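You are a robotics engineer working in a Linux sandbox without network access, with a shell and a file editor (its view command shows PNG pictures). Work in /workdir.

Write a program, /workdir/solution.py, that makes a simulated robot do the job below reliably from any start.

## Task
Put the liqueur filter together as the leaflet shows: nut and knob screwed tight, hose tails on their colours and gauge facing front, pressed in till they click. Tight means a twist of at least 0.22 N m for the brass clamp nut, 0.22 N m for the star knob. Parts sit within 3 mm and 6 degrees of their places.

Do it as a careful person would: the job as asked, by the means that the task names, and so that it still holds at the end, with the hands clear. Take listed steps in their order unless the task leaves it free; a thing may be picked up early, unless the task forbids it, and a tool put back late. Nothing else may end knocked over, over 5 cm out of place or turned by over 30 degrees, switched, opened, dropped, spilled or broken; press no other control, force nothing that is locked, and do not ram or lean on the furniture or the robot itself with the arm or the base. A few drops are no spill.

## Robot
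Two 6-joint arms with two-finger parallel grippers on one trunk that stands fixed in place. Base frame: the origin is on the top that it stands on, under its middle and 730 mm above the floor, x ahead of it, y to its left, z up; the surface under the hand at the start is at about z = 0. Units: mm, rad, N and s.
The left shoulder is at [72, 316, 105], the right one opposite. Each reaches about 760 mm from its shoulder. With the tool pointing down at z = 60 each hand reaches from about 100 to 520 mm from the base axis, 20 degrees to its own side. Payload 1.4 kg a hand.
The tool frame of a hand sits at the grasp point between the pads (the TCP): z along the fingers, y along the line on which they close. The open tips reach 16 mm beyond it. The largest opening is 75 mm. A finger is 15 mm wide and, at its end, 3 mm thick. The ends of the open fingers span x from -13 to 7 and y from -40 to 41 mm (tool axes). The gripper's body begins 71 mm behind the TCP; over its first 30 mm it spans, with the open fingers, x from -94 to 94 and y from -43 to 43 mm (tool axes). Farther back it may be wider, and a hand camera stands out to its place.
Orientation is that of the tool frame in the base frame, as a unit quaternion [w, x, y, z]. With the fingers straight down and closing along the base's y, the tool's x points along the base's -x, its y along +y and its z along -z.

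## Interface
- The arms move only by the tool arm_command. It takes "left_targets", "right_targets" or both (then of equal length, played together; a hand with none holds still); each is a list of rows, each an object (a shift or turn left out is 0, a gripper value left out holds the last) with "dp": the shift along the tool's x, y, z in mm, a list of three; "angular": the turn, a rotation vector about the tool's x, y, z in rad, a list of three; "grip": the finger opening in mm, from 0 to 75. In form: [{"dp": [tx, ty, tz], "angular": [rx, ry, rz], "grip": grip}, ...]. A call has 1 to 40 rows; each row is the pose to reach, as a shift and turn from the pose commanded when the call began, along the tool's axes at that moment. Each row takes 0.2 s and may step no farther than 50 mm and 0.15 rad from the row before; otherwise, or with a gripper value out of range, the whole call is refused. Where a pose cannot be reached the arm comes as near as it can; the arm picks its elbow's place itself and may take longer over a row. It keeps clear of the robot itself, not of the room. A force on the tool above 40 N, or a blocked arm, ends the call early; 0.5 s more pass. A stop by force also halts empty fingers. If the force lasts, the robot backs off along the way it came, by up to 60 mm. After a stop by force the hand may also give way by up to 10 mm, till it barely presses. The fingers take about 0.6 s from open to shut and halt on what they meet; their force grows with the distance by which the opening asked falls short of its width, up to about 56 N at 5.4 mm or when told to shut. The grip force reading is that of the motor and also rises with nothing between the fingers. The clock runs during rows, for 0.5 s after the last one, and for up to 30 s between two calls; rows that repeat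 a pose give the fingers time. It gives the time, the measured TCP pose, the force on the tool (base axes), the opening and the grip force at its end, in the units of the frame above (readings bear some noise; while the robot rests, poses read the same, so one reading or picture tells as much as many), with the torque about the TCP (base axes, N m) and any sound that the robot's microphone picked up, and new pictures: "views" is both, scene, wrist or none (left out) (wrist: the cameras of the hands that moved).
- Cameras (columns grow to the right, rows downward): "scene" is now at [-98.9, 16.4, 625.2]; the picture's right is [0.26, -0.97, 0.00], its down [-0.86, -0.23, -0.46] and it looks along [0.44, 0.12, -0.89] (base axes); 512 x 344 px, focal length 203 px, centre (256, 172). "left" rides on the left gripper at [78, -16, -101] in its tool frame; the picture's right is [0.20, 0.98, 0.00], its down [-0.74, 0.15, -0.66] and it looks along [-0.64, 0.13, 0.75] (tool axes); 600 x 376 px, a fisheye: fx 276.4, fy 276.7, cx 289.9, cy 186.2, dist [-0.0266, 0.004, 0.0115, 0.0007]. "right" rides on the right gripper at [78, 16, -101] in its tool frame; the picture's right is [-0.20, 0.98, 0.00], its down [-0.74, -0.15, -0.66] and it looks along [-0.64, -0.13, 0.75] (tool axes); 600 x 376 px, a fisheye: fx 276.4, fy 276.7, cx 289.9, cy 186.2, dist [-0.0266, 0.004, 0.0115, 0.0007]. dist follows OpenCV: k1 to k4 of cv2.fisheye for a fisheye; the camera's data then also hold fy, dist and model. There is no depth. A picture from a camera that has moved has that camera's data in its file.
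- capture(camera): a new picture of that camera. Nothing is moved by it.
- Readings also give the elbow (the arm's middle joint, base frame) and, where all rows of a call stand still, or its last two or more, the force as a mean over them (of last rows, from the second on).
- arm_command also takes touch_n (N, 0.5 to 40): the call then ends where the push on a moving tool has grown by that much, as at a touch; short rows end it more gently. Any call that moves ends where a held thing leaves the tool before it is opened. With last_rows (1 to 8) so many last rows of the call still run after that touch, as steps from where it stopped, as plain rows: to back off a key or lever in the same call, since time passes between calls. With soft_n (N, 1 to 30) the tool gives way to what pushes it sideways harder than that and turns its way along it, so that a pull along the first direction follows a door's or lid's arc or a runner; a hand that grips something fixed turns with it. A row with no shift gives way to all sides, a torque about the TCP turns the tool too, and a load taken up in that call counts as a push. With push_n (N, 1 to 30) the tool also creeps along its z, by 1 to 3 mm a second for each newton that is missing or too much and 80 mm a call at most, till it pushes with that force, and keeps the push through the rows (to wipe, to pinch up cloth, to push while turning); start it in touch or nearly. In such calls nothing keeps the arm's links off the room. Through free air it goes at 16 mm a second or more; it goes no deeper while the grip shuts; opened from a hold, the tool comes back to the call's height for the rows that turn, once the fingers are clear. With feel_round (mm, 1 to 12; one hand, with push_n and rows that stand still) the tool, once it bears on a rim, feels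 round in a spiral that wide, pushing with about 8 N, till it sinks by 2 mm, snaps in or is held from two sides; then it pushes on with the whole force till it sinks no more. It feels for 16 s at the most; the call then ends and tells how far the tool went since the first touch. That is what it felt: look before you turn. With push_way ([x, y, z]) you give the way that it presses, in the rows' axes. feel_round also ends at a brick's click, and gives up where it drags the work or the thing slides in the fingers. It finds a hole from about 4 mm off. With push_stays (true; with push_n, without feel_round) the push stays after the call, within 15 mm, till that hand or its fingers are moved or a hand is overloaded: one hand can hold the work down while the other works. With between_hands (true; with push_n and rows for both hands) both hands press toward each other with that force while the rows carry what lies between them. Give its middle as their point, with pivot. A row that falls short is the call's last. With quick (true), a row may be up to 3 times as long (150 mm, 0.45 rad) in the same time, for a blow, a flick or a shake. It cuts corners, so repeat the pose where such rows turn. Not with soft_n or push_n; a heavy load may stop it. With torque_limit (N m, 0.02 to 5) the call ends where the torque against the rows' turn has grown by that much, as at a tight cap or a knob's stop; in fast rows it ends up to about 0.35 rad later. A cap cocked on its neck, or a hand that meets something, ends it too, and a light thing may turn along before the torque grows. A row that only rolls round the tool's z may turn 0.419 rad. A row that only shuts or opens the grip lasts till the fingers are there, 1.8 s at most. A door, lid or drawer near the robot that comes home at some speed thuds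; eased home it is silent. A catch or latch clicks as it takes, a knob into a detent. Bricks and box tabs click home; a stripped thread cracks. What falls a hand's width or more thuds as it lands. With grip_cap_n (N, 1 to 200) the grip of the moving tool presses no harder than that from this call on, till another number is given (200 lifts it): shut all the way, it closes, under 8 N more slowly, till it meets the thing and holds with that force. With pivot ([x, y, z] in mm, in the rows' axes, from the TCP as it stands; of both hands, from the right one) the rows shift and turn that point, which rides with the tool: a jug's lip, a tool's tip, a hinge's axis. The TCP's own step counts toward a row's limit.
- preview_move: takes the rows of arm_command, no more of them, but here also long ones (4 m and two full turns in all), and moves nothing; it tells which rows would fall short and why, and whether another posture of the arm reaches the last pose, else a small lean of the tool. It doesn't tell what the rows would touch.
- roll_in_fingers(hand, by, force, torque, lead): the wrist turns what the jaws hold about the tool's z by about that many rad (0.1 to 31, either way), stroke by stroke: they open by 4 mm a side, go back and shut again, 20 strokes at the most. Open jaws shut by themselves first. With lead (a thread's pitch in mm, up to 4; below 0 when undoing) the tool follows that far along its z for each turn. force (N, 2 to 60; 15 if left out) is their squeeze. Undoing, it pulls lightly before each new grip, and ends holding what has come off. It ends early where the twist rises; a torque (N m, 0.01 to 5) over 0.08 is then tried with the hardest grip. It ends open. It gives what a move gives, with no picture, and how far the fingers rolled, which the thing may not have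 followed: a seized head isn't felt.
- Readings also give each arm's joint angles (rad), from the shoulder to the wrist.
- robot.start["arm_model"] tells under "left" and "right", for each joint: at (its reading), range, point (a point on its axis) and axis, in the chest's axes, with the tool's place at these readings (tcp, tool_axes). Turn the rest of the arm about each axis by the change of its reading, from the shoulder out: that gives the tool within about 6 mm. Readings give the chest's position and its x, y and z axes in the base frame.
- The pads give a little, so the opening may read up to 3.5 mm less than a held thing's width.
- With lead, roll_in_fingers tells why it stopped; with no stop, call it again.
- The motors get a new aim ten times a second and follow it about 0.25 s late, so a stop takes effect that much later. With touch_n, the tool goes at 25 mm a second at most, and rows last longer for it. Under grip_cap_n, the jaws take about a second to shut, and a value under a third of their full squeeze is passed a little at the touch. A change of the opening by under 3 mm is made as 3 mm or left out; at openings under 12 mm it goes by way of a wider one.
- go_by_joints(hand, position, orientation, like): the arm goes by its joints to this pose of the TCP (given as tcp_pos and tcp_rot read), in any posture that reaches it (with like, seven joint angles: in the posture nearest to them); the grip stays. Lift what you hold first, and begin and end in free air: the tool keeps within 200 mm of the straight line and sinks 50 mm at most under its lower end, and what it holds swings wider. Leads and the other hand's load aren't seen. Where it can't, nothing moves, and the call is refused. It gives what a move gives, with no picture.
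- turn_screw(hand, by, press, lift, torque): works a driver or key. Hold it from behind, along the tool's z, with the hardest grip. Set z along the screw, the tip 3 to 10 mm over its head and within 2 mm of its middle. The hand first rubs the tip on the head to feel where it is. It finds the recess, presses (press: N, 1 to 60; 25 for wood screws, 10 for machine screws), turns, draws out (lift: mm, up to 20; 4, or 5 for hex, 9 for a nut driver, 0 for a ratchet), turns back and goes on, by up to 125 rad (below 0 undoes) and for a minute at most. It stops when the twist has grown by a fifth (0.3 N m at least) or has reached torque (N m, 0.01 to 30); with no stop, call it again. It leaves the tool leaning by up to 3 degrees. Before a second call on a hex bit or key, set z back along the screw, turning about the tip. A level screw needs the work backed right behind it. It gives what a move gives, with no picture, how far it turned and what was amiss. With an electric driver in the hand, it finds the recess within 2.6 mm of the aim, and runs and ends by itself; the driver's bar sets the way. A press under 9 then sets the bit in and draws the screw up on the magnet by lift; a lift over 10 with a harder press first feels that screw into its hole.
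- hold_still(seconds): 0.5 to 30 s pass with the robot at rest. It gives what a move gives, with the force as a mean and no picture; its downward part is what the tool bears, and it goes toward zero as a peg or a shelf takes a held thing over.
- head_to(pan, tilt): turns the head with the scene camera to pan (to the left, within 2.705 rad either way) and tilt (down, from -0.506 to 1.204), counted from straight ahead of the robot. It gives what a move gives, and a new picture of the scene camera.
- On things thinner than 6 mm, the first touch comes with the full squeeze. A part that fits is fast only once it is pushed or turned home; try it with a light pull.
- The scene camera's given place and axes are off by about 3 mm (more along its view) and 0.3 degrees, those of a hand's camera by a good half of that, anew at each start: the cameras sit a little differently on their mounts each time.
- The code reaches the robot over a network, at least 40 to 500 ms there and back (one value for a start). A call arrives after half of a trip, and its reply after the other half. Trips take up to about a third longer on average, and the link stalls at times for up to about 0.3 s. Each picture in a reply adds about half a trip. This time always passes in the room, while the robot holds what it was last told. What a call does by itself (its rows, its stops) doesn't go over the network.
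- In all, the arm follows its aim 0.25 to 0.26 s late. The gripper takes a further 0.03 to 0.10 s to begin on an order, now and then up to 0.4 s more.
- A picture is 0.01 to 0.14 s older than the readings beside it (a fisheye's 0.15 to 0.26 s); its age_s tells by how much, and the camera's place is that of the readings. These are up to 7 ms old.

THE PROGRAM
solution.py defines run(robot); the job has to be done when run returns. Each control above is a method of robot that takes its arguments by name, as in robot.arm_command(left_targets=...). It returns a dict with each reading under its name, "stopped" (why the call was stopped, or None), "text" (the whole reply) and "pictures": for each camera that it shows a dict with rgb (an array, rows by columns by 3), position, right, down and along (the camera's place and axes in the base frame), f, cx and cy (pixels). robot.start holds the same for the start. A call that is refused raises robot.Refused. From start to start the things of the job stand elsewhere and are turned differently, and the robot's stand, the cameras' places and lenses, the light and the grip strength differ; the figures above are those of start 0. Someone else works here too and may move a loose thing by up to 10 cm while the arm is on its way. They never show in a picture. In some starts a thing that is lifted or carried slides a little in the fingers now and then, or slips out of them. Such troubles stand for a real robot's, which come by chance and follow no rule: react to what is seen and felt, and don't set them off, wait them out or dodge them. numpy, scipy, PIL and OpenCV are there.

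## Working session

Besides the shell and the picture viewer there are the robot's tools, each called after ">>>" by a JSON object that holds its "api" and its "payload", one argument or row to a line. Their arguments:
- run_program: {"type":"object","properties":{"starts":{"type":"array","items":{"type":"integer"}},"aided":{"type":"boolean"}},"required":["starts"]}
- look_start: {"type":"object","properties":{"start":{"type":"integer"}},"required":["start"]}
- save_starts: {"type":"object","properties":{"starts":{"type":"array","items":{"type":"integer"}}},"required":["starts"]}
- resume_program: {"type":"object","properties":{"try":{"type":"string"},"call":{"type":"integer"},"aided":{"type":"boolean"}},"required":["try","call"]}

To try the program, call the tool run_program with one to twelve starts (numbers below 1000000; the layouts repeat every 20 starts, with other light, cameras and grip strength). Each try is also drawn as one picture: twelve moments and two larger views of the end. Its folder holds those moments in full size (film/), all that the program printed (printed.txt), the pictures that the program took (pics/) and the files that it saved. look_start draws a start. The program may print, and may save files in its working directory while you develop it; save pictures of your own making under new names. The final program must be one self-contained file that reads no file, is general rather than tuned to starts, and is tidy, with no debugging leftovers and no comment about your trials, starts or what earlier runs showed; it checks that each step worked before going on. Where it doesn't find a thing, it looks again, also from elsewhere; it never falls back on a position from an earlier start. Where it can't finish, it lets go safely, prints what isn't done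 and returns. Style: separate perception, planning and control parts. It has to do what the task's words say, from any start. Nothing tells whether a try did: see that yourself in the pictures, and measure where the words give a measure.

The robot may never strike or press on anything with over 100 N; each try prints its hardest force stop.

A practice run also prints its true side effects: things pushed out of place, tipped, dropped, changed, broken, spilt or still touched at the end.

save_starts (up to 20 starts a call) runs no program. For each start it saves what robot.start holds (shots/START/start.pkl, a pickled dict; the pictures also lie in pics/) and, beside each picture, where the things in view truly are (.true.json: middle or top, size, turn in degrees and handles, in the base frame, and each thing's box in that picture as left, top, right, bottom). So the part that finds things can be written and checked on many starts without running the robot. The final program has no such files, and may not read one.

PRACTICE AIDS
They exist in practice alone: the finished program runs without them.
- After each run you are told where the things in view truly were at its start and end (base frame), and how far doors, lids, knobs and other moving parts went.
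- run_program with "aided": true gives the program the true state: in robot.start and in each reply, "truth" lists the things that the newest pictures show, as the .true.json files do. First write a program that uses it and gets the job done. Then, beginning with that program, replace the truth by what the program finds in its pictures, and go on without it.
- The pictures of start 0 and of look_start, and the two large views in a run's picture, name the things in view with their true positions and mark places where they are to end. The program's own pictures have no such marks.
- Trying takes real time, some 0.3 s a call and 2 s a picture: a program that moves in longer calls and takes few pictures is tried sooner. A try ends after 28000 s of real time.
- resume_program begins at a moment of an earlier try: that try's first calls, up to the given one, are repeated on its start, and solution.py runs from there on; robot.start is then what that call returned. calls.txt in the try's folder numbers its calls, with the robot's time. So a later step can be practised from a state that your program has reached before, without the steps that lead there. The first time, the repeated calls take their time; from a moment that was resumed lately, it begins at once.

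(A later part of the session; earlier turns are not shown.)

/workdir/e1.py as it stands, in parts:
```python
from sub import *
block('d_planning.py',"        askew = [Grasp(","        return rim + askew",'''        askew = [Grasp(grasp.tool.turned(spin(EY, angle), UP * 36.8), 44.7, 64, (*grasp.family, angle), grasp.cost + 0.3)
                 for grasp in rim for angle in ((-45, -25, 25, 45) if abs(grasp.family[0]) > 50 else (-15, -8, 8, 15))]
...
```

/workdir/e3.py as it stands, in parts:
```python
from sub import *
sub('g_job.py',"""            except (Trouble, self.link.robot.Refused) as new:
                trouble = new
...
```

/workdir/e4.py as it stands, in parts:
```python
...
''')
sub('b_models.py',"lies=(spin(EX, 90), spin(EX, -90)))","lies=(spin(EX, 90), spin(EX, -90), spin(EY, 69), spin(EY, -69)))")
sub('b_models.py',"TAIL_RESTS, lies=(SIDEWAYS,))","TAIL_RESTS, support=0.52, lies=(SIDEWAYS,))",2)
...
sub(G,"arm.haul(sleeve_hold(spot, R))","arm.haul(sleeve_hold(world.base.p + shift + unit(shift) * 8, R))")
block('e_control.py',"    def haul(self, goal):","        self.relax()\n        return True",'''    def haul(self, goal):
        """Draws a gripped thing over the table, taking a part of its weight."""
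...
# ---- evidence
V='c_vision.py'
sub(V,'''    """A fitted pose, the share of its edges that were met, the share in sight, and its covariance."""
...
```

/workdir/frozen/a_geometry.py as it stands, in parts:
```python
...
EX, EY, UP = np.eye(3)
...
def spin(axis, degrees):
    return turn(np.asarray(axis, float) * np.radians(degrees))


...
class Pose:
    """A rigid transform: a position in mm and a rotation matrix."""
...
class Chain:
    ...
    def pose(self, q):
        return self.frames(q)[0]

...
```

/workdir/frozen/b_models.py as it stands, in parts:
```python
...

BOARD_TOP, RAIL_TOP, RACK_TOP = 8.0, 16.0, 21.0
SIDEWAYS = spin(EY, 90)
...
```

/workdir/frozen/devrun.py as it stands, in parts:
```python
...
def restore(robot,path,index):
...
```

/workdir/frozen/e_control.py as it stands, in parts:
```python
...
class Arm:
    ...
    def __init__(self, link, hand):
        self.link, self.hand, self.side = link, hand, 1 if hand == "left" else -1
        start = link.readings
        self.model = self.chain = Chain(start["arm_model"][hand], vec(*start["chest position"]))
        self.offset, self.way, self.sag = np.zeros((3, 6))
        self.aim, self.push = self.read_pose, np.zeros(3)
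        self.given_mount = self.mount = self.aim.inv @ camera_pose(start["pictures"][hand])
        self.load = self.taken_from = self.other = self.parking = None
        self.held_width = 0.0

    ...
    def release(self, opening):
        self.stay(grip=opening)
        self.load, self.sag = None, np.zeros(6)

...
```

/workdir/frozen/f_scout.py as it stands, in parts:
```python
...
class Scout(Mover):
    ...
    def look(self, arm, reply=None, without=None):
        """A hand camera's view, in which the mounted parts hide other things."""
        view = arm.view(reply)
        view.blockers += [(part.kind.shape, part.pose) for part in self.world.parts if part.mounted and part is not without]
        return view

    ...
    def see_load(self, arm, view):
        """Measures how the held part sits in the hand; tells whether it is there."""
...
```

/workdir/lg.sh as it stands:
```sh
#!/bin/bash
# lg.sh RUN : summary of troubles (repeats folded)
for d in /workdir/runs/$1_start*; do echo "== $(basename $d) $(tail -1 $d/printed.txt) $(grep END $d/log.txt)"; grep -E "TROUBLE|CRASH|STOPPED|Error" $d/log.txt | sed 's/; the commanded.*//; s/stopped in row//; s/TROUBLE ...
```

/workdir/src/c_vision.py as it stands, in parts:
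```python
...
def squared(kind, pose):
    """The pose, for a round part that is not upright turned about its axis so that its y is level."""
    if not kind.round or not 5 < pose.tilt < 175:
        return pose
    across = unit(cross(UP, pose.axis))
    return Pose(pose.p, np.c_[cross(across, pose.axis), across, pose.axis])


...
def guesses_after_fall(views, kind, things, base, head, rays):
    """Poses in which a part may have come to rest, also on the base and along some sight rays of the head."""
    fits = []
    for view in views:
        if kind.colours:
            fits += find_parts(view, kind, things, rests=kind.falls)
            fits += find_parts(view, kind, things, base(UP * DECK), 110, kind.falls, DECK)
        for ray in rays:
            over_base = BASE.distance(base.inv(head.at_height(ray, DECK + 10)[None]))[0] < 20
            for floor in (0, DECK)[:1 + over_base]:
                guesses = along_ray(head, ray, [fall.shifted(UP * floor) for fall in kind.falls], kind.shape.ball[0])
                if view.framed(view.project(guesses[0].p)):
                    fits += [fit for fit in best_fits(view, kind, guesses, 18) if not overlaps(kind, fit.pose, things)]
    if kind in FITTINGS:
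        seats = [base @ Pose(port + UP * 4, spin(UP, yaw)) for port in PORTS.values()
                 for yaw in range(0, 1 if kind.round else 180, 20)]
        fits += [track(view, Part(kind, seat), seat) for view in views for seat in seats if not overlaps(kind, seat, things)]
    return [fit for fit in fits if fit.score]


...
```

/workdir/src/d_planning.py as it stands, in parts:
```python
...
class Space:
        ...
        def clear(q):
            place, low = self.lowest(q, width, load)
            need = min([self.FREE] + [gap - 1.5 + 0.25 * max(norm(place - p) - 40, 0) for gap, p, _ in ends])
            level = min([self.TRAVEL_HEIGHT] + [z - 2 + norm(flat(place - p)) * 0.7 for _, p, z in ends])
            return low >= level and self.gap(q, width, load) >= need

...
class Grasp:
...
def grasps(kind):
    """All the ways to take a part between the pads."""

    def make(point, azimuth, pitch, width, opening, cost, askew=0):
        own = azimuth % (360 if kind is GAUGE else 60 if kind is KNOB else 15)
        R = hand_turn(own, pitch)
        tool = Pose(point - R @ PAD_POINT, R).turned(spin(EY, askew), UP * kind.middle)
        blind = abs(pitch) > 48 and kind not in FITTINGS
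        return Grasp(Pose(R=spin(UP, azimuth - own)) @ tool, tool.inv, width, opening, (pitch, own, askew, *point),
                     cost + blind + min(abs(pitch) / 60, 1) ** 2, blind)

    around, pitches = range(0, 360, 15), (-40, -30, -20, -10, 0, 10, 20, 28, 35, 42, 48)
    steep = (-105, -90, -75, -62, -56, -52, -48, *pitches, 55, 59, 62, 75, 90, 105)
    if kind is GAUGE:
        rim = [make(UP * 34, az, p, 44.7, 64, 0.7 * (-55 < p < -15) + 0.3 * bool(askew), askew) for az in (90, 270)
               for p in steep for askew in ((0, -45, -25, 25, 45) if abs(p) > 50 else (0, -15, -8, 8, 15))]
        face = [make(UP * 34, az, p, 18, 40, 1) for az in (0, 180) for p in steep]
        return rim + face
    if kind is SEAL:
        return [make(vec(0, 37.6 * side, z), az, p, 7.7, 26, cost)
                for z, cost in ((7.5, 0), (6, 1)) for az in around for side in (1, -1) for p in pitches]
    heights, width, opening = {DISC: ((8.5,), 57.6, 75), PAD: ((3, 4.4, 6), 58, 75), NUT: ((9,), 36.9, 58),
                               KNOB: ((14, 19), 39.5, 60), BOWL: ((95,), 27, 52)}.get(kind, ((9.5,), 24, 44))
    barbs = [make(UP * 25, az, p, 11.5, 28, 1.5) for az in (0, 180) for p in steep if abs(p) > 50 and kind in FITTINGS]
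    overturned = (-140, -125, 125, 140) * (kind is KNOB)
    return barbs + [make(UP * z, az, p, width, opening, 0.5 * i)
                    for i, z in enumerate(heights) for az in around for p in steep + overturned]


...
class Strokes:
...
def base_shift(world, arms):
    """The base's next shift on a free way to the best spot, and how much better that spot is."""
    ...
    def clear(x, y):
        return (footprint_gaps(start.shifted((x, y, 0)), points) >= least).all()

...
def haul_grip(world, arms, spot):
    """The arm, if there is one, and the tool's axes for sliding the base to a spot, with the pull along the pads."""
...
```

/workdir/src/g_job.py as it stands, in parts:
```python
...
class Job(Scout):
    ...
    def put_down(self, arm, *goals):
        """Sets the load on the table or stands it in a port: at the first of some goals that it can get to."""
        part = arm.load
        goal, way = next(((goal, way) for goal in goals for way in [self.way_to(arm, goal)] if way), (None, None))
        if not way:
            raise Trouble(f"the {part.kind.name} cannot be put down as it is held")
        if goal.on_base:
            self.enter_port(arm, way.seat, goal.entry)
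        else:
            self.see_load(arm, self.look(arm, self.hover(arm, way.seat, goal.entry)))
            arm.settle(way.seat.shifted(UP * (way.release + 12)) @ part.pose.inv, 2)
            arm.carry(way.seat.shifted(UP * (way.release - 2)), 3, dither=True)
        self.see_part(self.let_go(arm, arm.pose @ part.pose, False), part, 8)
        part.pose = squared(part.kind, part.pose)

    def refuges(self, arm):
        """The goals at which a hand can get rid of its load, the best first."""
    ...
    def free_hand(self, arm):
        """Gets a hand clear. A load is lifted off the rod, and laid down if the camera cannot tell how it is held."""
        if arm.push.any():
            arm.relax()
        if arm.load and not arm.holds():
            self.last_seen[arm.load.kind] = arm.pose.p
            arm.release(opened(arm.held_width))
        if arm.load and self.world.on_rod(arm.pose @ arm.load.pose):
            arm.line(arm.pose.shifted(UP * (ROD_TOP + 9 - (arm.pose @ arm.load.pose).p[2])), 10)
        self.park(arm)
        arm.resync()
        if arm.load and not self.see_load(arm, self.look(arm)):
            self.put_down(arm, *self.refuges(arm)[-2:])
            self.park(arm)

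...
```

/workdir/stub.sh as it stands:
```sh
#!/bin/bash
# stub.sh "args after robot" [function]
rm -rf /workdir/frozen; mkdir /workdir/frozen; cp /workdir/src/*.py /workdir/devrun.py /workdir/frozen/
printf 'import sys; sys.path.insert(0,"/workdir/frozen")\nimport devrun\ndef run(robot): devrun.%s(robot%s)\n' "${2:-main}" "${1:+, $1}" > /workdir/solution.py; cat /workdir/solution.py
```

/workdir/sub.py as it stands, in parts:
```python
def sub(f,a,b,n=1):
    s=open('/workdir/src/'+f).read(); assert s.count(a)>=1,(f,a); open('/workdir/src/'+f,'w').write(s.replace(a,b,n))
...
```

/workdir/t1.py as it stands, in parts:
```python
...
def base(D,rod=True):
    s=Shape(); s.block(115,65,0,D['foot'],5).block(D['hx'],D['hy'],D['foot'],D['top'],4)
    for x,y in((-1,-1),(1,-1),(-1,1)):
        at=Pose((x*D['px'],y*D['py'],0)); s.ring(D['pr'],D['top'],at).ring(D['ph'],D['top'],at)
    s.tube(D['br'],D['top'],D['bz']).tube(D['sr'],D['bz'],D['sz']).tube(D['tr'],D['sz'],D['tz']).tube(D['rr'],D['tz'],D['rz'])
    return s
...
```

View /workdir/v/a.png

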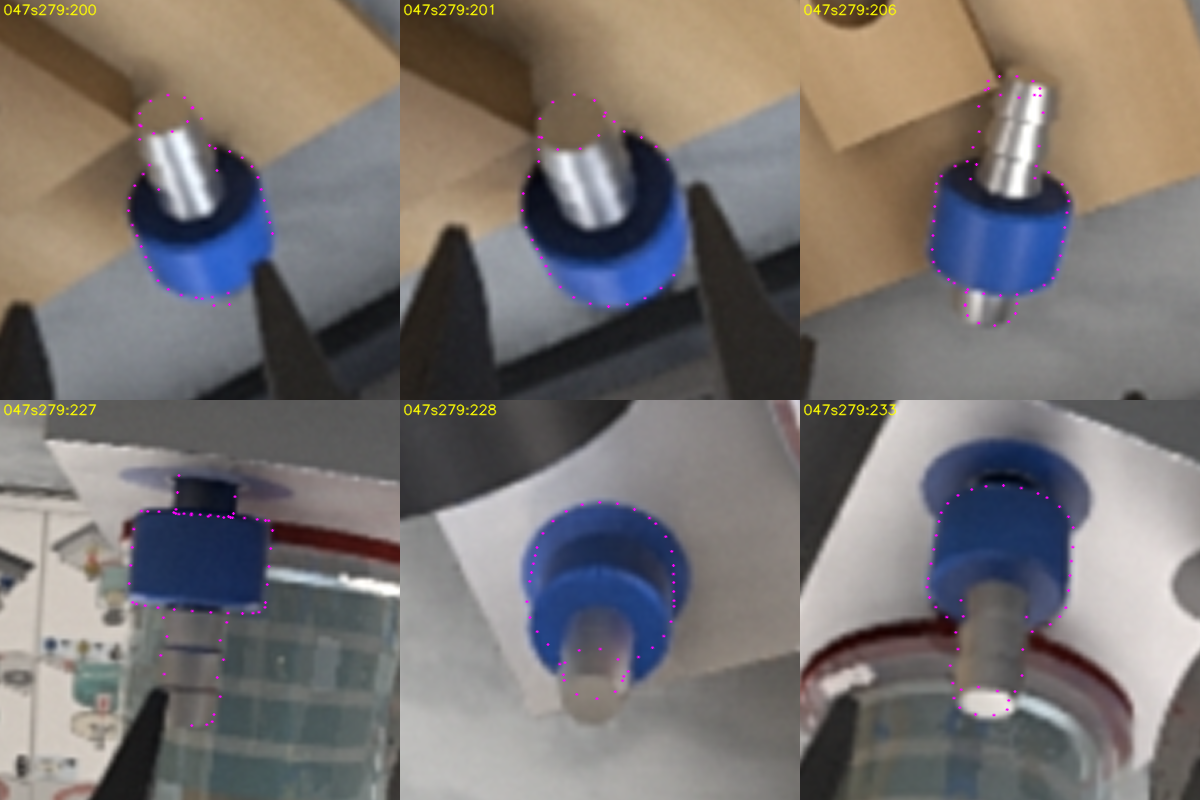

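```bash
cd /workdir && python3 - <<'E'
from sub import *
sub('d_planning.py','make(UP * 25, az, p, 11.5, 28, 1.5)','make(UP * 28, az, p, 11.5, 28, 1.5)')
sub('g_job.py','''        part.pose = squared(part.kind, part.pose)

    def refuges''','''        if goal.on_base:
            part.pose = Pose(self.world.base(way.seat.p + UP * LOOSE_IN_PORT), spin(UP, part.pose.yaw))
        part.pose = squared(part.kind, part.pose)

    def refuges''')
sub('c_vision.py','Pose(port + UP * 4, spin','Pose(port + UP * LOOSE_IN_PORT, spin')
sub('b_models.py','BOARD_TOP, RAIL_TOP, RACK_TOP = 8.0, 16.0, 21.0','BOARD_TOP, RAIL_TOP, RACK_TOP, LOOSE_IN_PORT = 8.0, 16.0, 21.0, 4.0')
sub('e_control.py','self.held_width = 0.0','self.held_width, self.mishaps = 0.0, 0')
sub('e_control.py','self.load, self.sag = None, np.zeros(6)','self.load, self.sag, self.mishaps = None, np.zeros(6), 0')
sub('g_job.py','''        """Gets a hand clear. A load is lifted off the rod, and laid down if the camera cannot tell how it is held."""''',
'''        """Gets a hand clear. A load is lifted off the rod, and laid down for a new grasp if this one is in doubt."""''')
sub('g_job.py','''        if arm.load and not self.see_load(arm, self.look(arm)):''','''        arm.mishaps += bool(arm.load)
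        if arm.load and (not self.see_load(arm, self.look(arm)) or arm.mishaps == 2):''')
E
grep -n "def yaw" -A3 src/a_geometry.py; cat t51.py | head -50
```

```text
103:    def yaw(self):
104-        return heading(self.R[:, 0])
105-
106-    @property
import devrun,re,glob; from devrun import *
def ridged(v,pose):
    z=9.8*(pose.inv(v.pose.p)[2]>5)
    pts=np.vstack([circle(r,z,60) for r in np.arange(12,25.1,.5)]); ok=v.shows(pose(pts)); pts=pts[ok]
    px,n=v.outline(pose,pts,unit(np.cross(UP,pts))); c,r=px.round().astype(int).T
    g=np.stack([G[r,c].mean(-1) for G in v.gradients],1)
    return np.abs((g*n).sum(1)).mean()/np.abs(np.cross(g,n)).mean()
R={}
for d in sorted(glob.glob('runs/04[2-6]*')):
    K=load_kept(d)[:125]; L=open(d+'/log.txt').read().split('\n')
    for l in L:
        if (' see ' in l) and '#' in l:
            i=int(l.split('#')[1].split()[0])
            if i>=len(K): break
            X=K[i][5]; nm,p=X['items'][0]
            if nm in('drain disc','filter pad'):
                v=kept_view(K[i]); R.setdefault((nm,norm(p.p-v.pose.p)>175),[]).append(ridged(v,p.shifted(-UP*5.8*(nm[0]=='f'))))
np.set_printoptions(precision=2)
for k,v in R.items(): print(k,len(v),np.sort(v)[:5],np.median(v),np.sort(v)[-5:])
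```

```bash
cd /workdir && for d in runs/03[5-9]_start* runs/04[0-7]_start*; do [ -f $d/log.txt ] && awk -v d=${d:5} '/ STEP /{s=$3" "$4" "$5" "$6" "$7} / width /{w=$1" w"$3" g"$4} / down /{dn=$1} /left the tool/{print d, s, "|", w, "| slip at", $1, (dn>$1-22?"onrod":"")}' $d/log.txt; done
```

```text
036_start0 3 lay in the seal | 196 w6.90 g38.80 | slip at 198 
036_start0 6 stack drain disc 2 | 489 w53.30 g27.00 | slip at 494 
036_start0 6 stack drain disc 2 | 489 w53.30 g27.00 | slip at 494 
036_start13 5 stack filter pad 1 | 347 w55.50 g5.20 | slip at 352 
036_start13 5 stack filter pad 1 | 347 w55.50 g5.20 | slip at 353 
037_start13 10 put on the clamp | 618 w35.10 g31.00 | slip at 623 
037_start13 10 put on the clamp | 618 w35.10 g31.00 | slip at 624 
037_start9 6 stack filter pad 2 | 666 w57.00 g6.80 | slip at 695 onrod
042_start104 1 draw the base near |  | slip at 130 
042_start105 15 press in the gauge | 496 w43.90 g24.80 | slip at 498 
043_start203 4 stack filter pad 1 | 286 w55.60 g9.60 | slip at 314 onrod
043_start210 4 stack filter pad 1 | 292 w57.40 g7.20 | slip at 300 
043_start210 4 stack filter pad 1 | 292 w57.40 g7.20 | slip at 301 
044_start211 6 stack filter pad 2 | 403 w57.10 g6.50 | slip at 409 
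044_start211 6 stack filter pad 2 | 403 w57.10 g6.50 | slip at 410 
044_start214 4 stack filter pad 1 | 288 w56.00 g6.80 | slip at 325 onrod
044_start214 8 stack filter pad 3 | 536 w53.00 g9.70 | slip at 561 onrod
044_start215 4 stack filter pad 1 | 280 w55.50 g6.30 | slip at 307 onrod
044_start215 6 stack filter pad 2 | 408 w55.00 g5.80 | slip at 431 onrod
044_start217 12 put on the bowl | 1000 w26.90 g31.10 | slip at 1355 onrod
044_start217 12 put on the bowl | 1000 w26.90 g31.10 | slip at 1356 onrod
046_start245 2 lay in the seal |  | slip at 254 
046_start245 8 stack filter pad 3 | 703 w55.00 g5.60 | slip at 708 
046_start245 8 stack filter pad 3 | 703 w55.00 g5.60 | slip at 709 
046_start247 4 stack filter pad 1 | 364 w54.90 g7.00 | slip at 389 onrod
046_start247 8 stack filter pad 3 | 625 w55.30 g5.90 | slip at 630 
046_start247 8 stack filter pad 3 | 625 w55.30 g5.90 | slip at 631 
047_start260 4 stack filter pad 1 | 225 w55.60 g9.40 | slip at 249 onrod
047_start276 6 stack filter pad 2 | 428 w53.00 g11.20 | slip at 436 
047_start276 6 stack filter pad 2 | 428 w53.00 g11.20 | slip at 437 
```

```bash
cd /workdir && (timeout 300 python3 sim.py 047s279:15 2>&1 | tail -12 | cut -c1-140); python3 - <<'E'
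from devrun import *
job=restore(None,'runs/047_start260',1); w=job.world
sh,g=base_shift(w,job.arms); print(sh,g,haul_grip(w,job.arms,w.base.p+sh)[0], haul_grip(w,job.arms,w.base.p)[0])
E
./stub.sh && rm -rf src_048 && cp -r src src_048
```

```text
== 047s279 63 s
plan gauge [ 244.6 -264.2   14.1] right 9.75 (105, 270, 25, (0.0), (0.0), (34.0)) 64 table 
plan gauge [110.  -60.    9.3] left 5.86 (-62, 90, 0, (0.0), (0.0), (34.0)) 64 stand 
plan gauge [176.  154.4  67.6] left 2.53 (-10, 270, -15, (0.0), (0.0), (34.0)) 64 direct 
plan blue tail [215.8  -8.6  10.4] right 12.95 (-62, 0, 0, (0.0), (0.0), (28.0)) 20.50 stand 
plan blue tail [178.8 102.5  56. ] left 2.11 (0, 0, 0, (0.0), (0.0), (9.5)) 44 direct 
plan yellow tail [ 219.  -127.7   32.5] right 5.11 (-10, 0, 0, (0.0), (0.0), (9.5)) 44 direct 
[-40. -10.   0.] 1.0572684812290345 <e_control.Arm object at 0x7f2f67d8ccd0> <e_control.Arm object at 0x7f2f67d8ccd0>
import sys; sys.path.insert(0,"/workdir/frozen")
import devrun
def run(robot): devrun.main(robot)
```

>>> {"api": "run_program", "payload": {
  "starts": [280,283,286,287,289,294],
  "aided": true
}}

```text
start 280: the program ran to its end; ended at 2502 s after 628 calls; force stops 0; side effects: none; picture: runs/048_start280/film.png
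truly, at the start (base frame, mm): filter base middle [303.0, 155.0, 81.0], turned -98.0 degrees; drain disc middle [362.0, 519.0, 13.0], turned 88.0 degrees; filter pad middle [287.0, 522.0, 18.0], turned 88.0 degrees; drain disc middle [358.0, 430.0, 13.0], turned 88.0 degrees; filter pad middle [284.0, 432.0, 18.0], turned 88.0 degrees; drain disc middle [355.0, 340.0, 13.0], turned 88.0 degrees; filter pad middle [280.0, 343.0, 18.0], turned 88.0 degrees; drain disc middle [56.0, 467.0, 5.0], turned -107.0 degrees; bowl seal middle [322.0, -73.0, 19.0], turned 94.0 degrees; filter bowl middle [395.0, -250.0, 60.0], turned -129.0 degrees; brass clamp nut middle [209.0, 435.0, 15.0], turned 88.0 degrees; star knob middle [205.0, 345.0, 21.0], turned 88.0 degrees; blue hose tail middle [207.0, -73.0, 33.0], turned -86.0 degrees; yellow hose tail middle [211.0, -143.0, 33.0], turned -86.0 degrees; pressure gauge middle [216.0, -212.0, 44.0], turned -86.0 degrees; disc board middle [284.0, 432.0, 11.0], turned -92.0 degrees
truly, at the end (base frame, mm): filter base middle [303.0, 155.0, 81.0], turned -98.0 degrees; drain disc middle [302.0, 155.0, 57.0], turned 34.0 degrees; filter pad middle [303.0, 155.0, 92.0], turned 16.0 degrees; drain disc middle [303.0, 156.0, 85.0], turned 41.0 degrees; filter pad middle [303.0, 155.0, 64.0], turned 44.0 degrees; drain disc middle [303.0, 155.0, 71.0], turned 46.0 degrees; filter pad middle [303.0, 155.0, 78.0], turned 42.0 degrees; drain disc middle [303.0, 155.0, 99.0], turned 61.0 degrees; bowl seal middle [302.0, 156.0, 42.0], turned 116.0 degrees; filter bowl middle [303.0, 155.0, 97.0], turned 58.0 degrees; brass clamp nut middle [303.0, 155.0, 111.0], turned -19.0 degrees; star knob middle [303.0, 155.0, 163.0], turned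 23.0 degrees; blue hose tail middle [208.0, -73.0, 33.0], turned -86.0 degrees; yellow hose tail middle [213.0, -143.0, 33.0], turned -86.0 degrees; pressure gauge middle [341.0, 231.0, 64.0], turned -97.0 degrees; disc board middle [284.0, 432.0, 11.0], turned -92.0 degrees
CUT cpu 504

start 283: the program ran to its end; ended at 1712 s after 532 calls; force stops 0; side effects: none; picture: runs/048_start283/film.png
truly, at the start (base frame, mm): filter base middle [292.0, 146.0, 81.0], turned 26.0 degrees; drain disc middle [367.0, 547.0, 13.0], turned 88.0 degrees; filter pad middle [292.0, 549.0, 18.0], turned 88.0 degrees; drain disc middle [364.0, 457.0, 13.0], turned 88.0 degrees; filter pad middle [289.0, 459.0, 18.0], turned 88.0 degrees; drain disc middle [362.0, 367.0, 13.0], turned 88.0 degrees; filter pad middle [287.0, 369.0, 18.0], turned 88.0 degrees; drain disc middle [21.0, 518.0, 5.0], turned 153.0 degrees; bowl seal middle [318.0, -55.0, 19.0], turned 95.0 degrees; filter bowl middle [414.0, -189.0, 60.0], turned 26.0 degrees; brass clamp nut middle [214.0, 461.0, 15.0], turned 88.0 degrees; star knob middle [196.0, 349.0, 21.0], turned 5.0 degrees; blue hose tail middle [192.0, -12.0, 20.0], turned -155.0 degrees; yellow hose tail middle [210.0, -128.0, 33.0], turned -85.0 degrees; pressure gauge middle [216.0, -197.0, 44.0], turned -85.0 degrees; disc board middle [289.0, 459.0, 11.0], turned -92.0 degrees
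truly, at the end (base frame, mm): filter base middle [293.0, 146.0, 81.0], turned 26.0 degrees; drain disc middle [293.0, 146.0, 85.0], turned 28.0 degrees; filter pad middle [293.0, 145.0, 92.0], turned 6.0 degrees; drain disc middle [293.0, 146.0, 57.0], turned 30.0 degrees; filter pad middle [292.0, 147.0, 78.0], turned 30.0 degrees; drain disc middle [292.0, 146.0, 71.0], turned 35.0 degrees; filter pad middle [293.0, 146.0, 64.0], turned 34.0 degrees; drain disc middle [293.0, 146.0, 99.0], turned -33.0 degrees; bowl seal middle [291.0, 146.0, 42.0], turned 74.0 degrees; filter bowl middle [293.0, 147.0, 97.0], turned 98.0 degrees; brass clamp nut middle [293.0, 146.0, 111.0], turned -28.0 degrees; star knob middle [293.0, 146.0, 163.0], turned -107.0 degrees; blue hose tail middle [231.0, 90.0, 53.0], turned -22.0 degrees; yellow hose tail middle [375.0, 160.0, 53.0], turned -105.0 degrees; pressure gauge middle [208.0, 136.0, 64.0], turned 26.0 degrees; disc board middle [289.0, 459.0, 11.0], turned -92.0 degrees
done cpu 166

start 286: the program ran to its end; ended at 1645 s after 463 calls; force stops 0; side effects: none; picture: runs/048_start286/film.png
truly, at the start (base frame, mm): filter base middle [304.0, 140.0, 81.0], turned -164.0 degrees; drain disc middle [351.0, 529.0, 13.0], turned 90.0 degrees; filter pad middle [276.0, 529.0, 18.0], turned 90.0 degrees; drain disc middle [351.0, 439.0, 13.0], turned 90.0 degrees; filter pad middle [276.0, 439.0, 18.0], turned 90.0 degrees; drain disc middle [379.0, 329.0, 13.0], turned -138.0 degrees; filter pad middle [276.0, 349.0, 18.0], turned 90.0 degrees; drain disc middle [-1.0, 478.0, 5.0], turned -41.0 degrees; bowl seal middle [333.0, -69.0, 19.0], turned 90.0 degrees; filter bowl middle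 [387.0, -249.0, 60.0], turned -129.0 degrees; brass clamp nut middle [201.0, 428.0, 15.0], turned 45.0 degrees; star knob middle [201.0, 349.0, 21.0], turned 90.0 degrees; blue hose tail middle [201.0, -11.0, 20.0], turned 170.0 degrees; yellow hose tail middle [218.0, -131.0, 33.0], turned -90.0 degrees; pressure gauge middle [218.0, -201.0, 44.0], turned -90.0 degrees; disc board middle [276.0, 439.0, 11.0], turned -90.0 degrees
truly, at the end (base frame, mm): filter base middle [304.0, 140.0, 81.0], turned -164.0 degrees; drain disc middle [305.0, 140.0, 85.0], turned 32.0 degrees; filter pad middle [305.0, 139.0, 92.0], turned 12.0 degrees; drain disc middle [305.0, 140.0, 57.0], turned 32.0 degrees; filter pad middle [305.0, 140.0, 78.0], turned 30.0 degrees; drain disc middle [305.0, 140.0, 71.0], turned -169.0 degrees; filter pad middle [305.0, 140.0, 64.0], turned 42.0 degrees; drain disc middle [305.0, 140.0, 99.0], turned 134.0 degrees; bowl seal middle [303.0, 140.0, 42.0], turned 117.0 degrees; filter bowl middle [303.0, 140.0, 97.0], turned -84.0 degrees; brass clamp nut middle [304.0, 140.0, 111.0], turned -69.0 degrees; star knob middle [304.0, 140.0, 163.0], turned -13.0 degrees; blue hose tail middle [374.0, 185.0, 53.0], turned -119.0 degrees; yellow hose tail middle [221.0, 141.0, 53.0], turned 121.0 degrees; pressure gauge middle [389.0, 136.0, 64.0], turned -164.0 degrees; disc board middle [276.0, 439.0, 11.0], turned -90.0 degrees
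done cpu 140

start 287: the program ran to its end; ended at 1956 s after 541 calls; force stops 0; side effects: none; picture: runs/048_start287/film.png
truly, at the start (base frame, mm): filter base middle [354.0, -78.0, 81.0], turned -91.0 degrees; drain disc middle [404.0, 320.0, 13.0], turned 87.0 degrees; filter pad middle [326.0, 279.0, 18.0], turned 90.0 degrees; drain disc middle [401.0, 189.0, 13.0], turned 90.0 degrees; filter pad middle [326.0, 189.0, 18.0], turned 90.0 degrees; drain disc middle [401.0, 99.0, 13.0], turned 90.0 degrees; filter pad middle [326.0, 99.0, 18.0], turned 90.0 degrees; drain disc middle [83.0, 155.0, 5.0], turned 173.0 degrees; bowl seal middle [385.0, -334.0, 19.0], turned 85.0 degrees; filter bowl middle [462.0, -463.0, 60.0], turned -1.0 degrees; brass clamp nut middle [256.0, 161.0, 15.0], turned -136.0 degrees; star knob middle [251.0, 99.0, 21.0], turned 90.0 degrees; blue hose tail middle [261.0, -241.0, 12.0], turned 127.0 degrees; yellow hose tail middle [264.0, -386.0, 33.0], turned -95.0 degrees; pressure gauge middle [204.0, -430.0, 20.0], turned -5.0 degrees; bowl board middle [349.0, -393.0, 10.0], turned -95.0 degrees
truly, at the end (base frame, mm): filter base middle [260.0, -88.0, 81.0], turned -91.0 degrees; drain disc middle [260.0, -89.0, 85.0], turned 7.0 degrees; drain disc middle [259.0, -88.0, 71.0], turned 49.0 degrees; filter pad middle [261.0, -88.0, 92.0], turned 49.0 degrees; drain disc middle [260.0, -89.0, 57.0], turned 89.0 degrees; drain disc middle [261.0, -88.0, 99.0], turned 32.0 degrees; bowl seal middle [260.0, -88.0, 42.0], turned 160.0 degrees; filter bowl middle [260.0, -88.0, 97.0], turned 81.0 degrees; brass clamp nut middle [260.0, -88.0, 111.0], turned -175.0 degrees; star knob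 middle [260.0, -88.0, 163.0], turned 109.0 degrees; blue hose tail middle [261.0, -241.0, 12.0], turned 127.0 degrees; yellow hose tail middle [264.0, -386.0, 33.0], turned -95.0 degrees; pressure gauge middle [290.0, -9.0, 64.0], turned -91.0 degrees; bowl board middle [349.0, -393.0, 10.0], turned -95.0 degrees; folded blue t-shirt middle [334.0, 728.0, 52.0], turned -90.0 degrees; folded blue t-shirt middle [335.0, 723.0, 31.0], turned -89.0 degrees
CUT cpu 569

start 289: the program ran to its end; ended at 1790 s after 498 calls; force stops 0; side effects: none; picture: runs/048_start289/film.png
truly, at the start (base frame, mm): filter base middle [351.0, -2.0, 81.0], turned -88.0 degrees; drain disc middle [412.0, 420.0, 13.0], turned -80.0 degrees; filter pad middle [313.0, 381.0, 18.0], turned 90.0 degrees; drain disc middle [406.0, 334.0, 13.0], turned 68.0 degrees; filter pad middle [313.0, 291.0, 18.0], turned 90.0 degrees; drain disc middle [389.0, 201.0, 13.0], turned 90.0 degrees; filter pad middle [314.0, 201.0, 18.0], turned 90.0 degrees; drain disc middle [112.0, 418.0, 5.0], turned -10.0 degrees; bowl seal middle [383.0, -219.0, 19.0], turned 90.0 degrees; filter bowl middle [454.0, -325.0, 60.0], turned 15.0 degrees; brass clamp nut middle [223.0, 269.0, 15.0], turned 76.0 degrees; star knob middle [239.0, 201.0, 21.0], turned 90.0 degrees; blue hose tail middle [268.0, -211.0, 33.0], turned -90.0 degrees; yellow hose tail middle [239.0, -297.0, 20.0], turned 92.0 degrees; pressure gauge middle [268.0, -351.0, 44.0], turned -90.0 degrees; bowl board middle [353.0, -281.0, 10.0], turned -90.0 degrees
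truly, at the end (base frame, mm): filter base middle [153.0, -10.0, 81.0], turned -92.0 degrees; drain disc middle [153.0, -11.0, 71.0], turned -172.0 degrees; filter pad middle [152.0, -10.0, 64.0], turned -8.0 degrees; drain disc middle [152.0, -10.0, 85.0], turned -8.0 degrees; filter pad middle [152.0, -10.0, 78.0], turned 13.0 degrees; drain disc middle [153.0, -9.0, 57.0], turned 36.0 degrees; filter pad middle [153.0, -10.0, 92.0], turned 34.0 degrees; drain disc middle [152.0, -11.0, 99.0], turned -58.0 degrees; bowl seal middle [153.0, -10.0, 42.0], turned 86.0 degrees; filter bowl middle [153.0, -10.0, 97.0], turned 97.0 degrees; brass clamp nut middle [153.0, -10.0, 111.0], turned -33.0 degrees; star knob middle [153.0, -10.0, 163.0], turned 45.0 degrees; blue hose tail middle [132.0, 70.0, 53.0], turned 44.0 degrees; yellow hose tail middle [126.0, -89.0, 53.0], turned -33.0 degrees; pressure gauge middle [183.0, 69.0, 64.0], turned -92.0 degrees; bowl board middle [356.0, -284.0, 10.0], turned -89.0 degrees
done cpu 212

start 294: the program ran to its end; ended at 1649 s after 443 calls; force stops 0; side effects: none; picture: runs/048_start294/film.png
truly, at the start (base frame, mm): filter base middle [360.0, -14.0, 81.0], turned -87.0 degrees; drain disc middle [436.0, 375.0, 13.0], turned 3.0 degrees; filter pad middle [337.0, 372.0, 18.0], turned 92.0 degrees; drain disc middle [415.0, 285.0, 13.0], turned 92.0 degrees; filter pad middle [341.0, 282.0, 18.0], turned 92.0 degrees; drain disc middle [429.0, 202.0, 13.0], turned 86.0 degrees; filter pad middle [344.0, 192.0, 18.0], turned 92.0 degrees; drain disc middle [241.0, 418.0, 12.0], turned -150.0 degrees; bowl seal middle [378.0, -223.0, 19.0], turned 89.0 degrees; filter bowl middle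 [440.0, -402.0, 60.0], turned -37.0 degrees; brass clamp nut middle [266.0, 279.0, 15.0], turned 92.0 degrees; star knob middle [274.0, 203.0, 21.0], turned 86.0 degrees; blue hose tail middle [263.0, -214.0, 33.0], turned -91.0 degrees; yellow hose tail middle [262.0, -284.0, 33.0], turned -91.0 degrees; pressure gauge middle [261.0, -354.0, 44.0], turned -91.0 degrees; disc board middle [341.0, 282.0, 11.0], turned -88.0 degrees
truly, at the end (base frame, mm): filter base middle [170.0, -15.0, 81.0], turned -89.0 degrees; drain disc middle [169.0, -16.0, 85.0], turned -98.0 degrees; filter pad middle [169.0, -15.0, 64.0], turned 0.0 degrees; drain disc middle [169.0, -16.0, 71.0], turned 17.0 degrees; filter pad middle [169.0, -15.0, 78.0], turned 15.0 degrees; drain disc middle [170.0, -15.0, 57.0], turned 39.0 degrees; filter pad middle [170.0, -15.0, 92.0], turned 31.0 degrees; drain disc middle [170.0, -16.0, 99.0], turned 23.0 degrees; bowl seal middle [171.0, -16.0, 42.0], turned 72.0 degrees; filter bowl middle [170.0, -16.0, 97.0], turned 66.0 degrees; brass clamp nut middle [170.0, -15.0, 111.0], turned -23.0 degrees; star knob middle [170.0, -15.0, 163.0], turned 33.0 degrees; blue hose tail middle [144.0, 64.0, 53.0], turned -14.0 degrees; yellow hose tail middle [147.0, -95.0, 53.0], turned 135.0 degrees; pressure gauge middle [196.0, 65.0, 64.0], turned -89.0 degrees; bowl board middle [347.0, -285.0, 10.0], turned -91.0 degrees
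done cpu 138
```

```bash
cd /workdir && ./lg.sh 048 110; grep -E "found blue|boards" runs/048_start28[07]/log.txt | cut -c1-200
```

```text
== 048_start280 CUT cpu 504 
 1158 put on the bowl the bowl caught on the rod
 1199 put on the bowl the camera does not find the bowl
 x2 1888 press in the gauge the gauge did not enter its port
 2107 press in the gauge the camera does not find the gauge
 2166 press in the gauge no hand can take the gauge
== 048_start283 done cpu 166  1706 END t=1705.6
 397 stack drain disc 3 something has moved the drain disc
 x2 1450 press in the blue tail the blue tail did not click
 1597 press in the yellow tail something has moved the yellow tail
== 048_start286 done cpu 140  1636 END t=1635.5
== 048_start287 CUT cpu 569 
 1011 STOPPED  5 (right hand): the held thing left the tool
 1012 put on the bowl the right arm was stopped on its way
 x5 1604 press in the blue tail no hand can take the blue tail
== 048_start289 done cpu 212  1782 END t=1782.2
 x2 1513 press in the yellow tail the fingers missed the yellow tail
== 048_start294 done cpu 138  1644 END t=1643.5
runs/048_start280/log.txt:   67 boards [[(0.58, 284, 428), (0.56, 268, -140), (0.33, 288, 508)], [(0.78, 296, -140), (0.41, 308, 424), (0.29, 204, 428)]]
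runs/048_start280/log.txt:   80 found blue tail [(([208.9, -74. ,  29.5]), 0)]
runs/048_start280/log.txt:   80 boards [[(0.93, 280, 432), (0.72, 272, -140), (0.57, 284, 508)], [(0.94, 296, -140), (0.73, 308, 428), (0.49, 308, 504)]]
runs/048_start287/log.txt:   59 boards [[(0.65, 324, 188), (0.58, 324, -392), (0.49, 340, 632)], [(0.81, 348, -392), (0.43, 348, 188), (0.41, 364, 628)]]
runs/048_start287/log.txt:   82 found blue tail [(([ 262.5, -242.9,    8.9]), 87)]
runs/048_start287/log.txt:   82 boards [[(0.97, 324, 188), (0.68, 320, -392), (0.57, 324, 256)], [(0.89, 348, -392), (0.78, 348, 184), (0.36, 320, 628)]]
runs/048_start287/log.txt: 1650 found blue tail [(([415.2, 660.1,  13.6]), 93)]
runs/048_start287/log.txt: 1658 found blue tail [] #214 #215
runs/048_start287/log.txt: 1672 found blue tail [] #216 #217
runs/048_start287/log.txt: 1682 found blue tail [(([442.7, 676.1,  17.8]), 82)]
runs/048_start287/log.txt: 1691 found blue tail [] #218 #219
runs/048_start287/log.txt: 1705 found blue tail [(([ 260.7, -242.9,    8.9]), 89)]
runs/048_start287/log.txt: 1749 found blue tail [] #222 #223
runs/048_start287/log.txt: 1759 found blue tail [(([400.7, 643. ,  17. ]), 96)]
runs/048_start287/log.txt: 1767 found blue tail [] #224 #225
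runs/048_start287/log.txt: 1777 found blue tail [(([238.1, 676.7,  11.2]), 102)]
runs/048_start287/log.txt: 1785 found blue tail [] #226 #227
runs/048_start287/log.txt: 1799 found blue tail [(([ 263.4, -242.8,    8.5]), 87)]
runs/048_start287/log.txt: 1842 found blue tail [] #230 #231
runs/048_start287/log.txt: 1849 found blue tail [(([415.5, 647.8,   4.8]), 95)]
runs/048_start287/log.txt: 1857 found blue tail [] #232 #233
runs/048_start287/log.txt: 1869 found blue tail [] #234 #235
runs/048_start287/log.txt: 1877 found blue tail [(([ 260.5, -241.9,    9.3]), 89)]
runs/048_start287/log.txt: 1921 found blue tail [] #238 #239
runs/048_start287/log.txt: 1931 found blue tail [(([236.2, 677.8,  13.5]), 102)]
runs/048_start287/log.txt: 1938 found blue tail [] #240 #241
runs/048_start287/log.txt: 1949 found blue tail [] #242 #243
runs/048_start287/log.txt: 1956 found blue tail [(([ 260.7, -241.8,    8.9]), 89)]
```

```bash
cd /workdir && sed -n '/STEP 15/,$p' runs/048_start280/log.txt | grep -v " off \| rate " | cut -c1-130 | awk 'NR<22 || !/ base | load /' | head -100
```

```text
 1682 STEP 15 press in the gauge t=1682.5
 1682 plan gauge [ 217.3 -214.7   38.7] right 6.70 (20, 180, 0, (0.0), (0.0), (34.0)) 40 stand
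 1700 see gauge 0.81 0.82 1.00 [ 1.3  5.4 -1.8  0.1 -0.8 -2.6] #201
 1705 see gauge 0.75 0.78 1.00 [ 2.3  2.7  3.9  6.8 -2.3 -1.9] #202
 1710 at [ 0.5 -0.  -0.5 -0.1 -0.3  0.2]
 1713 width 17.60 26.40
 1715 load 0.59 0.59 [-2.1 -1.8 -0.6  1.5 -1.4  1.4] #203
 1721 load 0.69 0.58 [-0.8 -0.7  0.2  0.9 -1.4  1. ] #204
 1721 base 0.81 0.33 252 [-0.   1.8  0.7  0.2  0.6  0.1] #205
 1726 load 0.65 0.59 [ 0.2  0.5 -0.3 -0.5 -0.5  0.5] #206
 1726 base 0.83 0.38 305 [ 0.3 -0.3  0.6 -0.1  0.   0. ] #207
 1731 load 0.62 0.59 [-0.4 -0.4  0.3  0.4 -0.   0.4] #208
 1731 base 0.83 0.32 244 [-0.4  0.2  1.   0.2  0.6  0. ] #209
 1735 load 0.66 0.59 [-0.1 -0.2  0.1  0.2 -0.   0.1] #210
 1735 base 0.84 0.33 251 [ 0.6 -0.1  0.9  0.2  0.5 -0.1] #211
 1739 load 0.65 0.59 [ 0.1  0.3 -0.3 -0.3 -0.4  0.1] #212
 1739 base 0.84 0.39 311 [ 0.9 -0.   2.6  0.2  0.2 -0.1] #213
 1739    TRUE lined gauge [ 4.5  4.6 83. ] tilt 10 yaw 49 [44.0, 122.0]
 1746 entered 8.21
 1750 pushed 8.27
 1752 load 0.67 0.59 [-0.  -0.  -0.   0.  -0.   0.1] #214
 1770    TRUE lined gauge [ 3.5  4.4 83. ] tilt 11 yaw 50 [44.0, 122.0]
 1777 entered 9.41
 1782 pushed 9.22
 1793    TRUE lined gauge [ 7.5  5.  81. ] tilt 11 yaw 50 [42.0, 121.0]
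 1800 entered 9.23
 1804 pushed 9.75
 1824    TRUE lined gauge [ 5.5  4.7 85. ] tilt 11 yaw 50 [46.0, 124.0]
 1832 entered 9.65
 1836 pushed 9.80
 1843    TRUE lined gauge [ 3.1  0.3 82. ] tilt 11 yaw 50 [43.0, 121.0]
 1850 entered 8.76
 1855 pushed 9.10
 1874    TRUE lined gauge [ 8.2  7.1 83. ] tilt 11 yaw 50 [44.0, 122.0]
 1881 entered 9.21
 1886 pushed 9.82
 1888 TROUBLE press in the gauge the gauge did not enter its port
 1901 located 0.68 [306.2 157.3   0.1] -97.53
 1922    TRUE lined gauge [-1.  -6.3 83. ] tilt 10 yaw -85 [44.0, 122.0]
 1928 entered 9.79
 1933 pushed 9.76
 1944    TRUE lined gauge [-1.3 -4.3 83. ] tilt 10 yaw -85 [44.0, 122.0]
 1951 entered 9.50
 1956 pushed 9.68
 1976    TRUE lined gauge [-0.9 -7.3 82. ] tilt 11 yaw -85 [43.0, 121.0]
 1982 entered 9.94
 1987 pushed 10.12
 2007    TRUE lined gauge [-3.1 -5.6 84. ] tilt 10 yaw -85 [45.0, 123.0]
 2014 entered 9.27
 2019 pushed 9.96
 2039    TRUE lined gauge [-0.6 -2.2 82. ] tilt 11 yaw -85 [43.0, 121.0]
 2045 entered 9.40
 2050 pushed 9.91
 2066    TRUE lined gauge [-2.6 -9.6 82. ] tilt 10 yaw -85 [43.0, 121.0]
 2072 entered 9.17
 2077 pushed 9.36
 2079 TROUBLE press in the gauge the gauge did not enter its port
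 2107    TRUE let go gauge [ 38.1 156.8 -25.5] tilt 90 yaw 13 [0.0, 18.0]
 2107 see gauge 0.00 0.07 1.00 [ 1.2  1.6  1.1  7.  -0.7 -0.6] #309
 2107 TROUBLE press in the gauge the camera does not find the gauge
 2118 located 0.67 [306.2 157.3   0.1] -97.53
 2122 changes [([163.6, 218.1,  20. ]), ([ 387.2, -942. ,   20. ]), ([  96.6, -764.5,   20. ]), ([139.9,  70.2,  34.5])] #310 #311
 2130 found gauge []
 2130 found gauge []
 2130 found gauge [] #312 #313
 2166 found gauge [(([ -95.6, -224.7,   23.7]), 84)]
 2166 found gauge [(([ -95.6, -224.7,   23.7]), 84)]
 2166 TROUBLE press in the gauge no hand can take the gauge
 2204 located 0.67 [306.2 157.3   0.1] -97.52
 2207 changes [([164., 217.,  20.]), ([ 387.2, -942. ,   20. ]), ([  96.3, -764.4,   20. ]), ([ -95.6, -224.7,   23.7])] #314 #315
 2215 found gauge []
 2215 found gauge []
 2215 found gauge []
 2215 found gauge [] #316 #317 #318
 2279 found gauge [(([179.8, 224. ,   9.1]), 90)]
 2279 plan gauge [179.8 224.    9.1] left 10.58 (-105, 90, 25, (0.0), (0.0), (34.0)) 64 table
 2316 see gauge 0.84 0.79 1.00 [-5.5  1.6  0.2  5.1  1.7  0.7] #319
 2323 see gauge 0.80 0.76 1.00 [ 1.1 -0.7  0.5 -2.5 -1.7 -0.3] #320
 2329 at [-0.2 -0.3 -0.3  0.   0.1  0.2]
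 2331 width 44.10 27.60
 2361    TRUE let go gauge [ 1.1  2.5 -1.8] tilt 90 yaw -82 [0.0, 18.0]
 2361 see gauge 0.84 0.81 1.00 [ 0.1  0.4  0.3 -1.  -2.1  0.3] #323
 2361 plan gauge [138.9  70.8  10.7] left 6.82 (-48, 90, -15, (0.0), (0.0), (34.0)) 64 stand
 2371 see gauge 0.83 0.90 1.00 [ 0.8 -3.3 -3.5  1.5  2.1 -0.4] #324
 2380 see gauge 0.78 0.89 1.00 [-0.9 -0.3  1.7 -0.3 -0.  -0.3] #325
 2386 at [ 0.2  0.4 -0.2  0.2  0.3  0.1]
 2388 width 43.00 28.00
 2422    TRUE lined gauge [-0.2 -1.4 86. ] tilt 2 yaw 75 [50.0, 122.0]
 2429 entered 3.09
 2432    TRUE let go gauge [ 1.5  1.5 -3.1] tilt 0 yaw 75 [29.0, 100.0]
 2432 see gauge 0.88 0.95 0.94 [ 0.5 -1.8 -7.6 -0.5  0.  -0.2] #337
 2432 plan gauge [287.8 235.9  67.6] left 1.35 (10, 90, -15, (0.0), (0.0), (34.0)) 64 direct
 2441 see gauge 0.80 0.85 0.87 [ 3.5  0.7 -6.6  0.  -0.  -0.1] #338
 2446 see gauge 0.77 0.84 0.86 [-1.  -0.3  1.6  0.  -0.   0.4] #339
 2451 at [ 0.2  1.3  1.5 -0.1 -0.4  0.1]
 2453 width 42.90 27.20
 2474    TRUE lined gauge [-0.4 -1.9 82. ] tilt 1 yaw 1 [46.0, 117.0]
 2481 entered 3.09
 2483 press 6 [ 1.   0.8 -0.1  0.4 -0.1 -0.1] [0.0, 0.4, 7.5]
 2486 press 12 [ 1.2  1.7 -0.5  0.4 -0.3 -0.1] [1.9, 0.9, 12.3]
```

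```bash
cd /workdir && python3 show.py 048s280:201,202,203,212,309,338 3 400; sed -n '/STEP 12/,/STEP 13/p' runs/048_start280/log.txt | grep -v " off \| rate \| base " | cut -c1-130 | head -60
```

```text
 1008 STEP 12 put on the bowl t=1008.2
 1008 plan bowl [ 396.1 -252.3   58.4] right 3.90 (48, 0, 0, (0.0), (0.0), (95.0)) 52 direct
 1019 see bowl 0.61 0.46 0.84 [ 2.2 -0.1  0.1 -0.2  0.   0. ] #133
 1024 see bowl 0.60 0.44 0.84 [-1.7 -0.1  0.1  0.1  0.1 -0. ] #134
 1030 at [ 1.2 -0.1 -1.4  0.1 -0.1 -0.1]
 1032 width 27.40 27.20
 1034 load 0.44 0.69 [ 3.4  0.2 -0.4 -0.1  1.4  0.2] #135
 1041 load 0.55 0.69 [ 1.2  0.8 -1.1 -0.3  0.8  0.4] #136
 1055 load 0.59 0.69 [ 0.4  0.2 -0.4  0.   0.2 -0. ] #138
 1060 load 0.58 0.69 [-0.   0.  -0.  -0.1  0.2  0.1] #140
 1064 load 0.57 0.69 [-0.  -0.   0.   0.   0.1 -0.1] #142
 1069 load 0.58 0.69 [ 0.   0.1 -0.  -0.   0.   0. ] #144
 1069    TRUE lined bowl [ -7.1   0.  170. ] tilt 2 yaw 37 [116.0, 224.0]
 1074 load 0.53 0.69 [ 0.8 -0.2 -1.6  0.2  0.2 -0.2] #146
 1079 load 0.61 0.69 [ 0.1 -0.5 -0.8  0.3 -0.1 -0.3] #148
 1084 load 0.56 0.69 [-0.   0.6 -0.9 -0.2  0.2  0.2] #150
 1088 load 0.57 0.69 [ 0.5  0.1 -1.2  0.  -0.5 -0. ] #152
 1093 load 0.57 0.69 [ 0.4  0.2 -1.1 -0.1  0.2  0.1] #154
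 1093    TRUE lined bowl [-15.8   4.8 156. ] tilt 2 yaw 38 [101.0, 210.0]
 1114 load 0.59 0.61 [ 10.7  -1.  -16.6   0.6  12.7  -0.4] #156
 1114 down 69.00 7.46 10.69 [0.7, 3.4, 6.1]
 1136 load 0.60 0.55 [  5.6   0.5 -15.6  -0.2   9.4   0.3] #157
 1136 down 69.00 7.18 7.18 [1.6, 3.7, 5.5]
 1158 load 0.46 0.55 [-0.7  0.9 -0.4  0.   0.  -0.1] #158
 1158 down 69.00 7.04 2.40 [0.0, 3.1, 3.9]
 1158 TROUBLE put on the bowl the bowl caught on the rod
 1170 load 0.32 0.79 [-24.4  -2.7  55.8   0.8 -37.5   0.2] #159
 1173 located 0.71 [306.1 157.4   0.1] -97.47
 1181 load 0.37 0.79 [ 1.4 -0.6  0.3  0.5  0.4 -0.5] #160
 1199    TRUE let go bowl [-20.3 -88.8  -9.6] tilt 0 yaw 61 [0.0, 105.0]
 1199 see bowl 0.00 0.23 0.91 [ 4.1  1.3 -0.9 -3.6  1.   0. ] #161
 1199 TROUBLE put on the bowl the camera does not find the bowl
 1208 located 0.71 [306.1 157.4   0.1] -97.50
 1212 changes [([137.6,  61.7,  20. ]), ([ 393.2, -945.7,   20. ]), ([  98.5, -761.3,   20. ]), ([153.3, 155.8,  61.6])] #162 #163
 1220 found bowl [(([133.9,  64.1,  53.4]), 0)]
 1220 plan bowl [133.9  64.1  53.4] left 3.19 (35, 0, 0, (0.0), (0.0), (95.0)) 52 direct
 1229 see bowl 0.70 0.64 0.88 [ 1.2  3.4  1.2  0.1 -0.2 -0. ] #164
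 1234 see bowl 0.72 0.68 0.90 [-0.6 -1.4 -0.1 -0.1  0.1  0. ] #165
 1239 at [-1.2 -0.4 -0.8 -0.1  0.1 -0.2]
 1242 width 27.30 27.70
 1244 load 0.68 0.73 [-0.1 -0.4  0.9  0.1 -0.1 -0.1] #166
 1250 load 0.61 0.73 [-1.1  0.1  1.  -0.1 -0.6  0.1] #167
 1264 load 0.60 0.73 [ 0.1  0.1 -0.1  0.  -0.  -0. ] #169
 1268 load 0.67 0.73 [ 0.1  0.1 -0.3 -0.1 -0.1  0.1] #171
 1268    TRUE lined bowl [  0.   0. 170.] tilt 1 yaw 157 [117.0, 223.0]
 1274 load 0.67 0.73 [ 0.4 -0.  -0.3  0.   0.2 -0. ] #173
 1278 load 0.63 0.73 [-0.1 -0.   0.1  0.  -0.  -0. ] #175
 1282 load 0.65 0.73 [ 0.1  0.1 -0.1 -0.  -0.   0. ] #177
 1282    TRUE lined bowl [ -0.1   1.  140. ] tilt 1 yaw 157 [87.0, 193.0]
 1303 load 0.69 0.73 [ 0.5  0.2 -0.5 -0.1  0.3  0.1] #179
 1303 down 69.00 -1.10 0.15 [-1.6, 1.3, -2.0]
 1312    TRUE let go bowl [ 0.  0. 97.] tilt 0 yaw 156 [45.0, 150.0]
 1312 seated 1.00 0.65 0.86 [-0.8  1.   0.4 -0.3  0.2  0.2] #181
 1312 STEP 13 start the star knob t=1312.1
```

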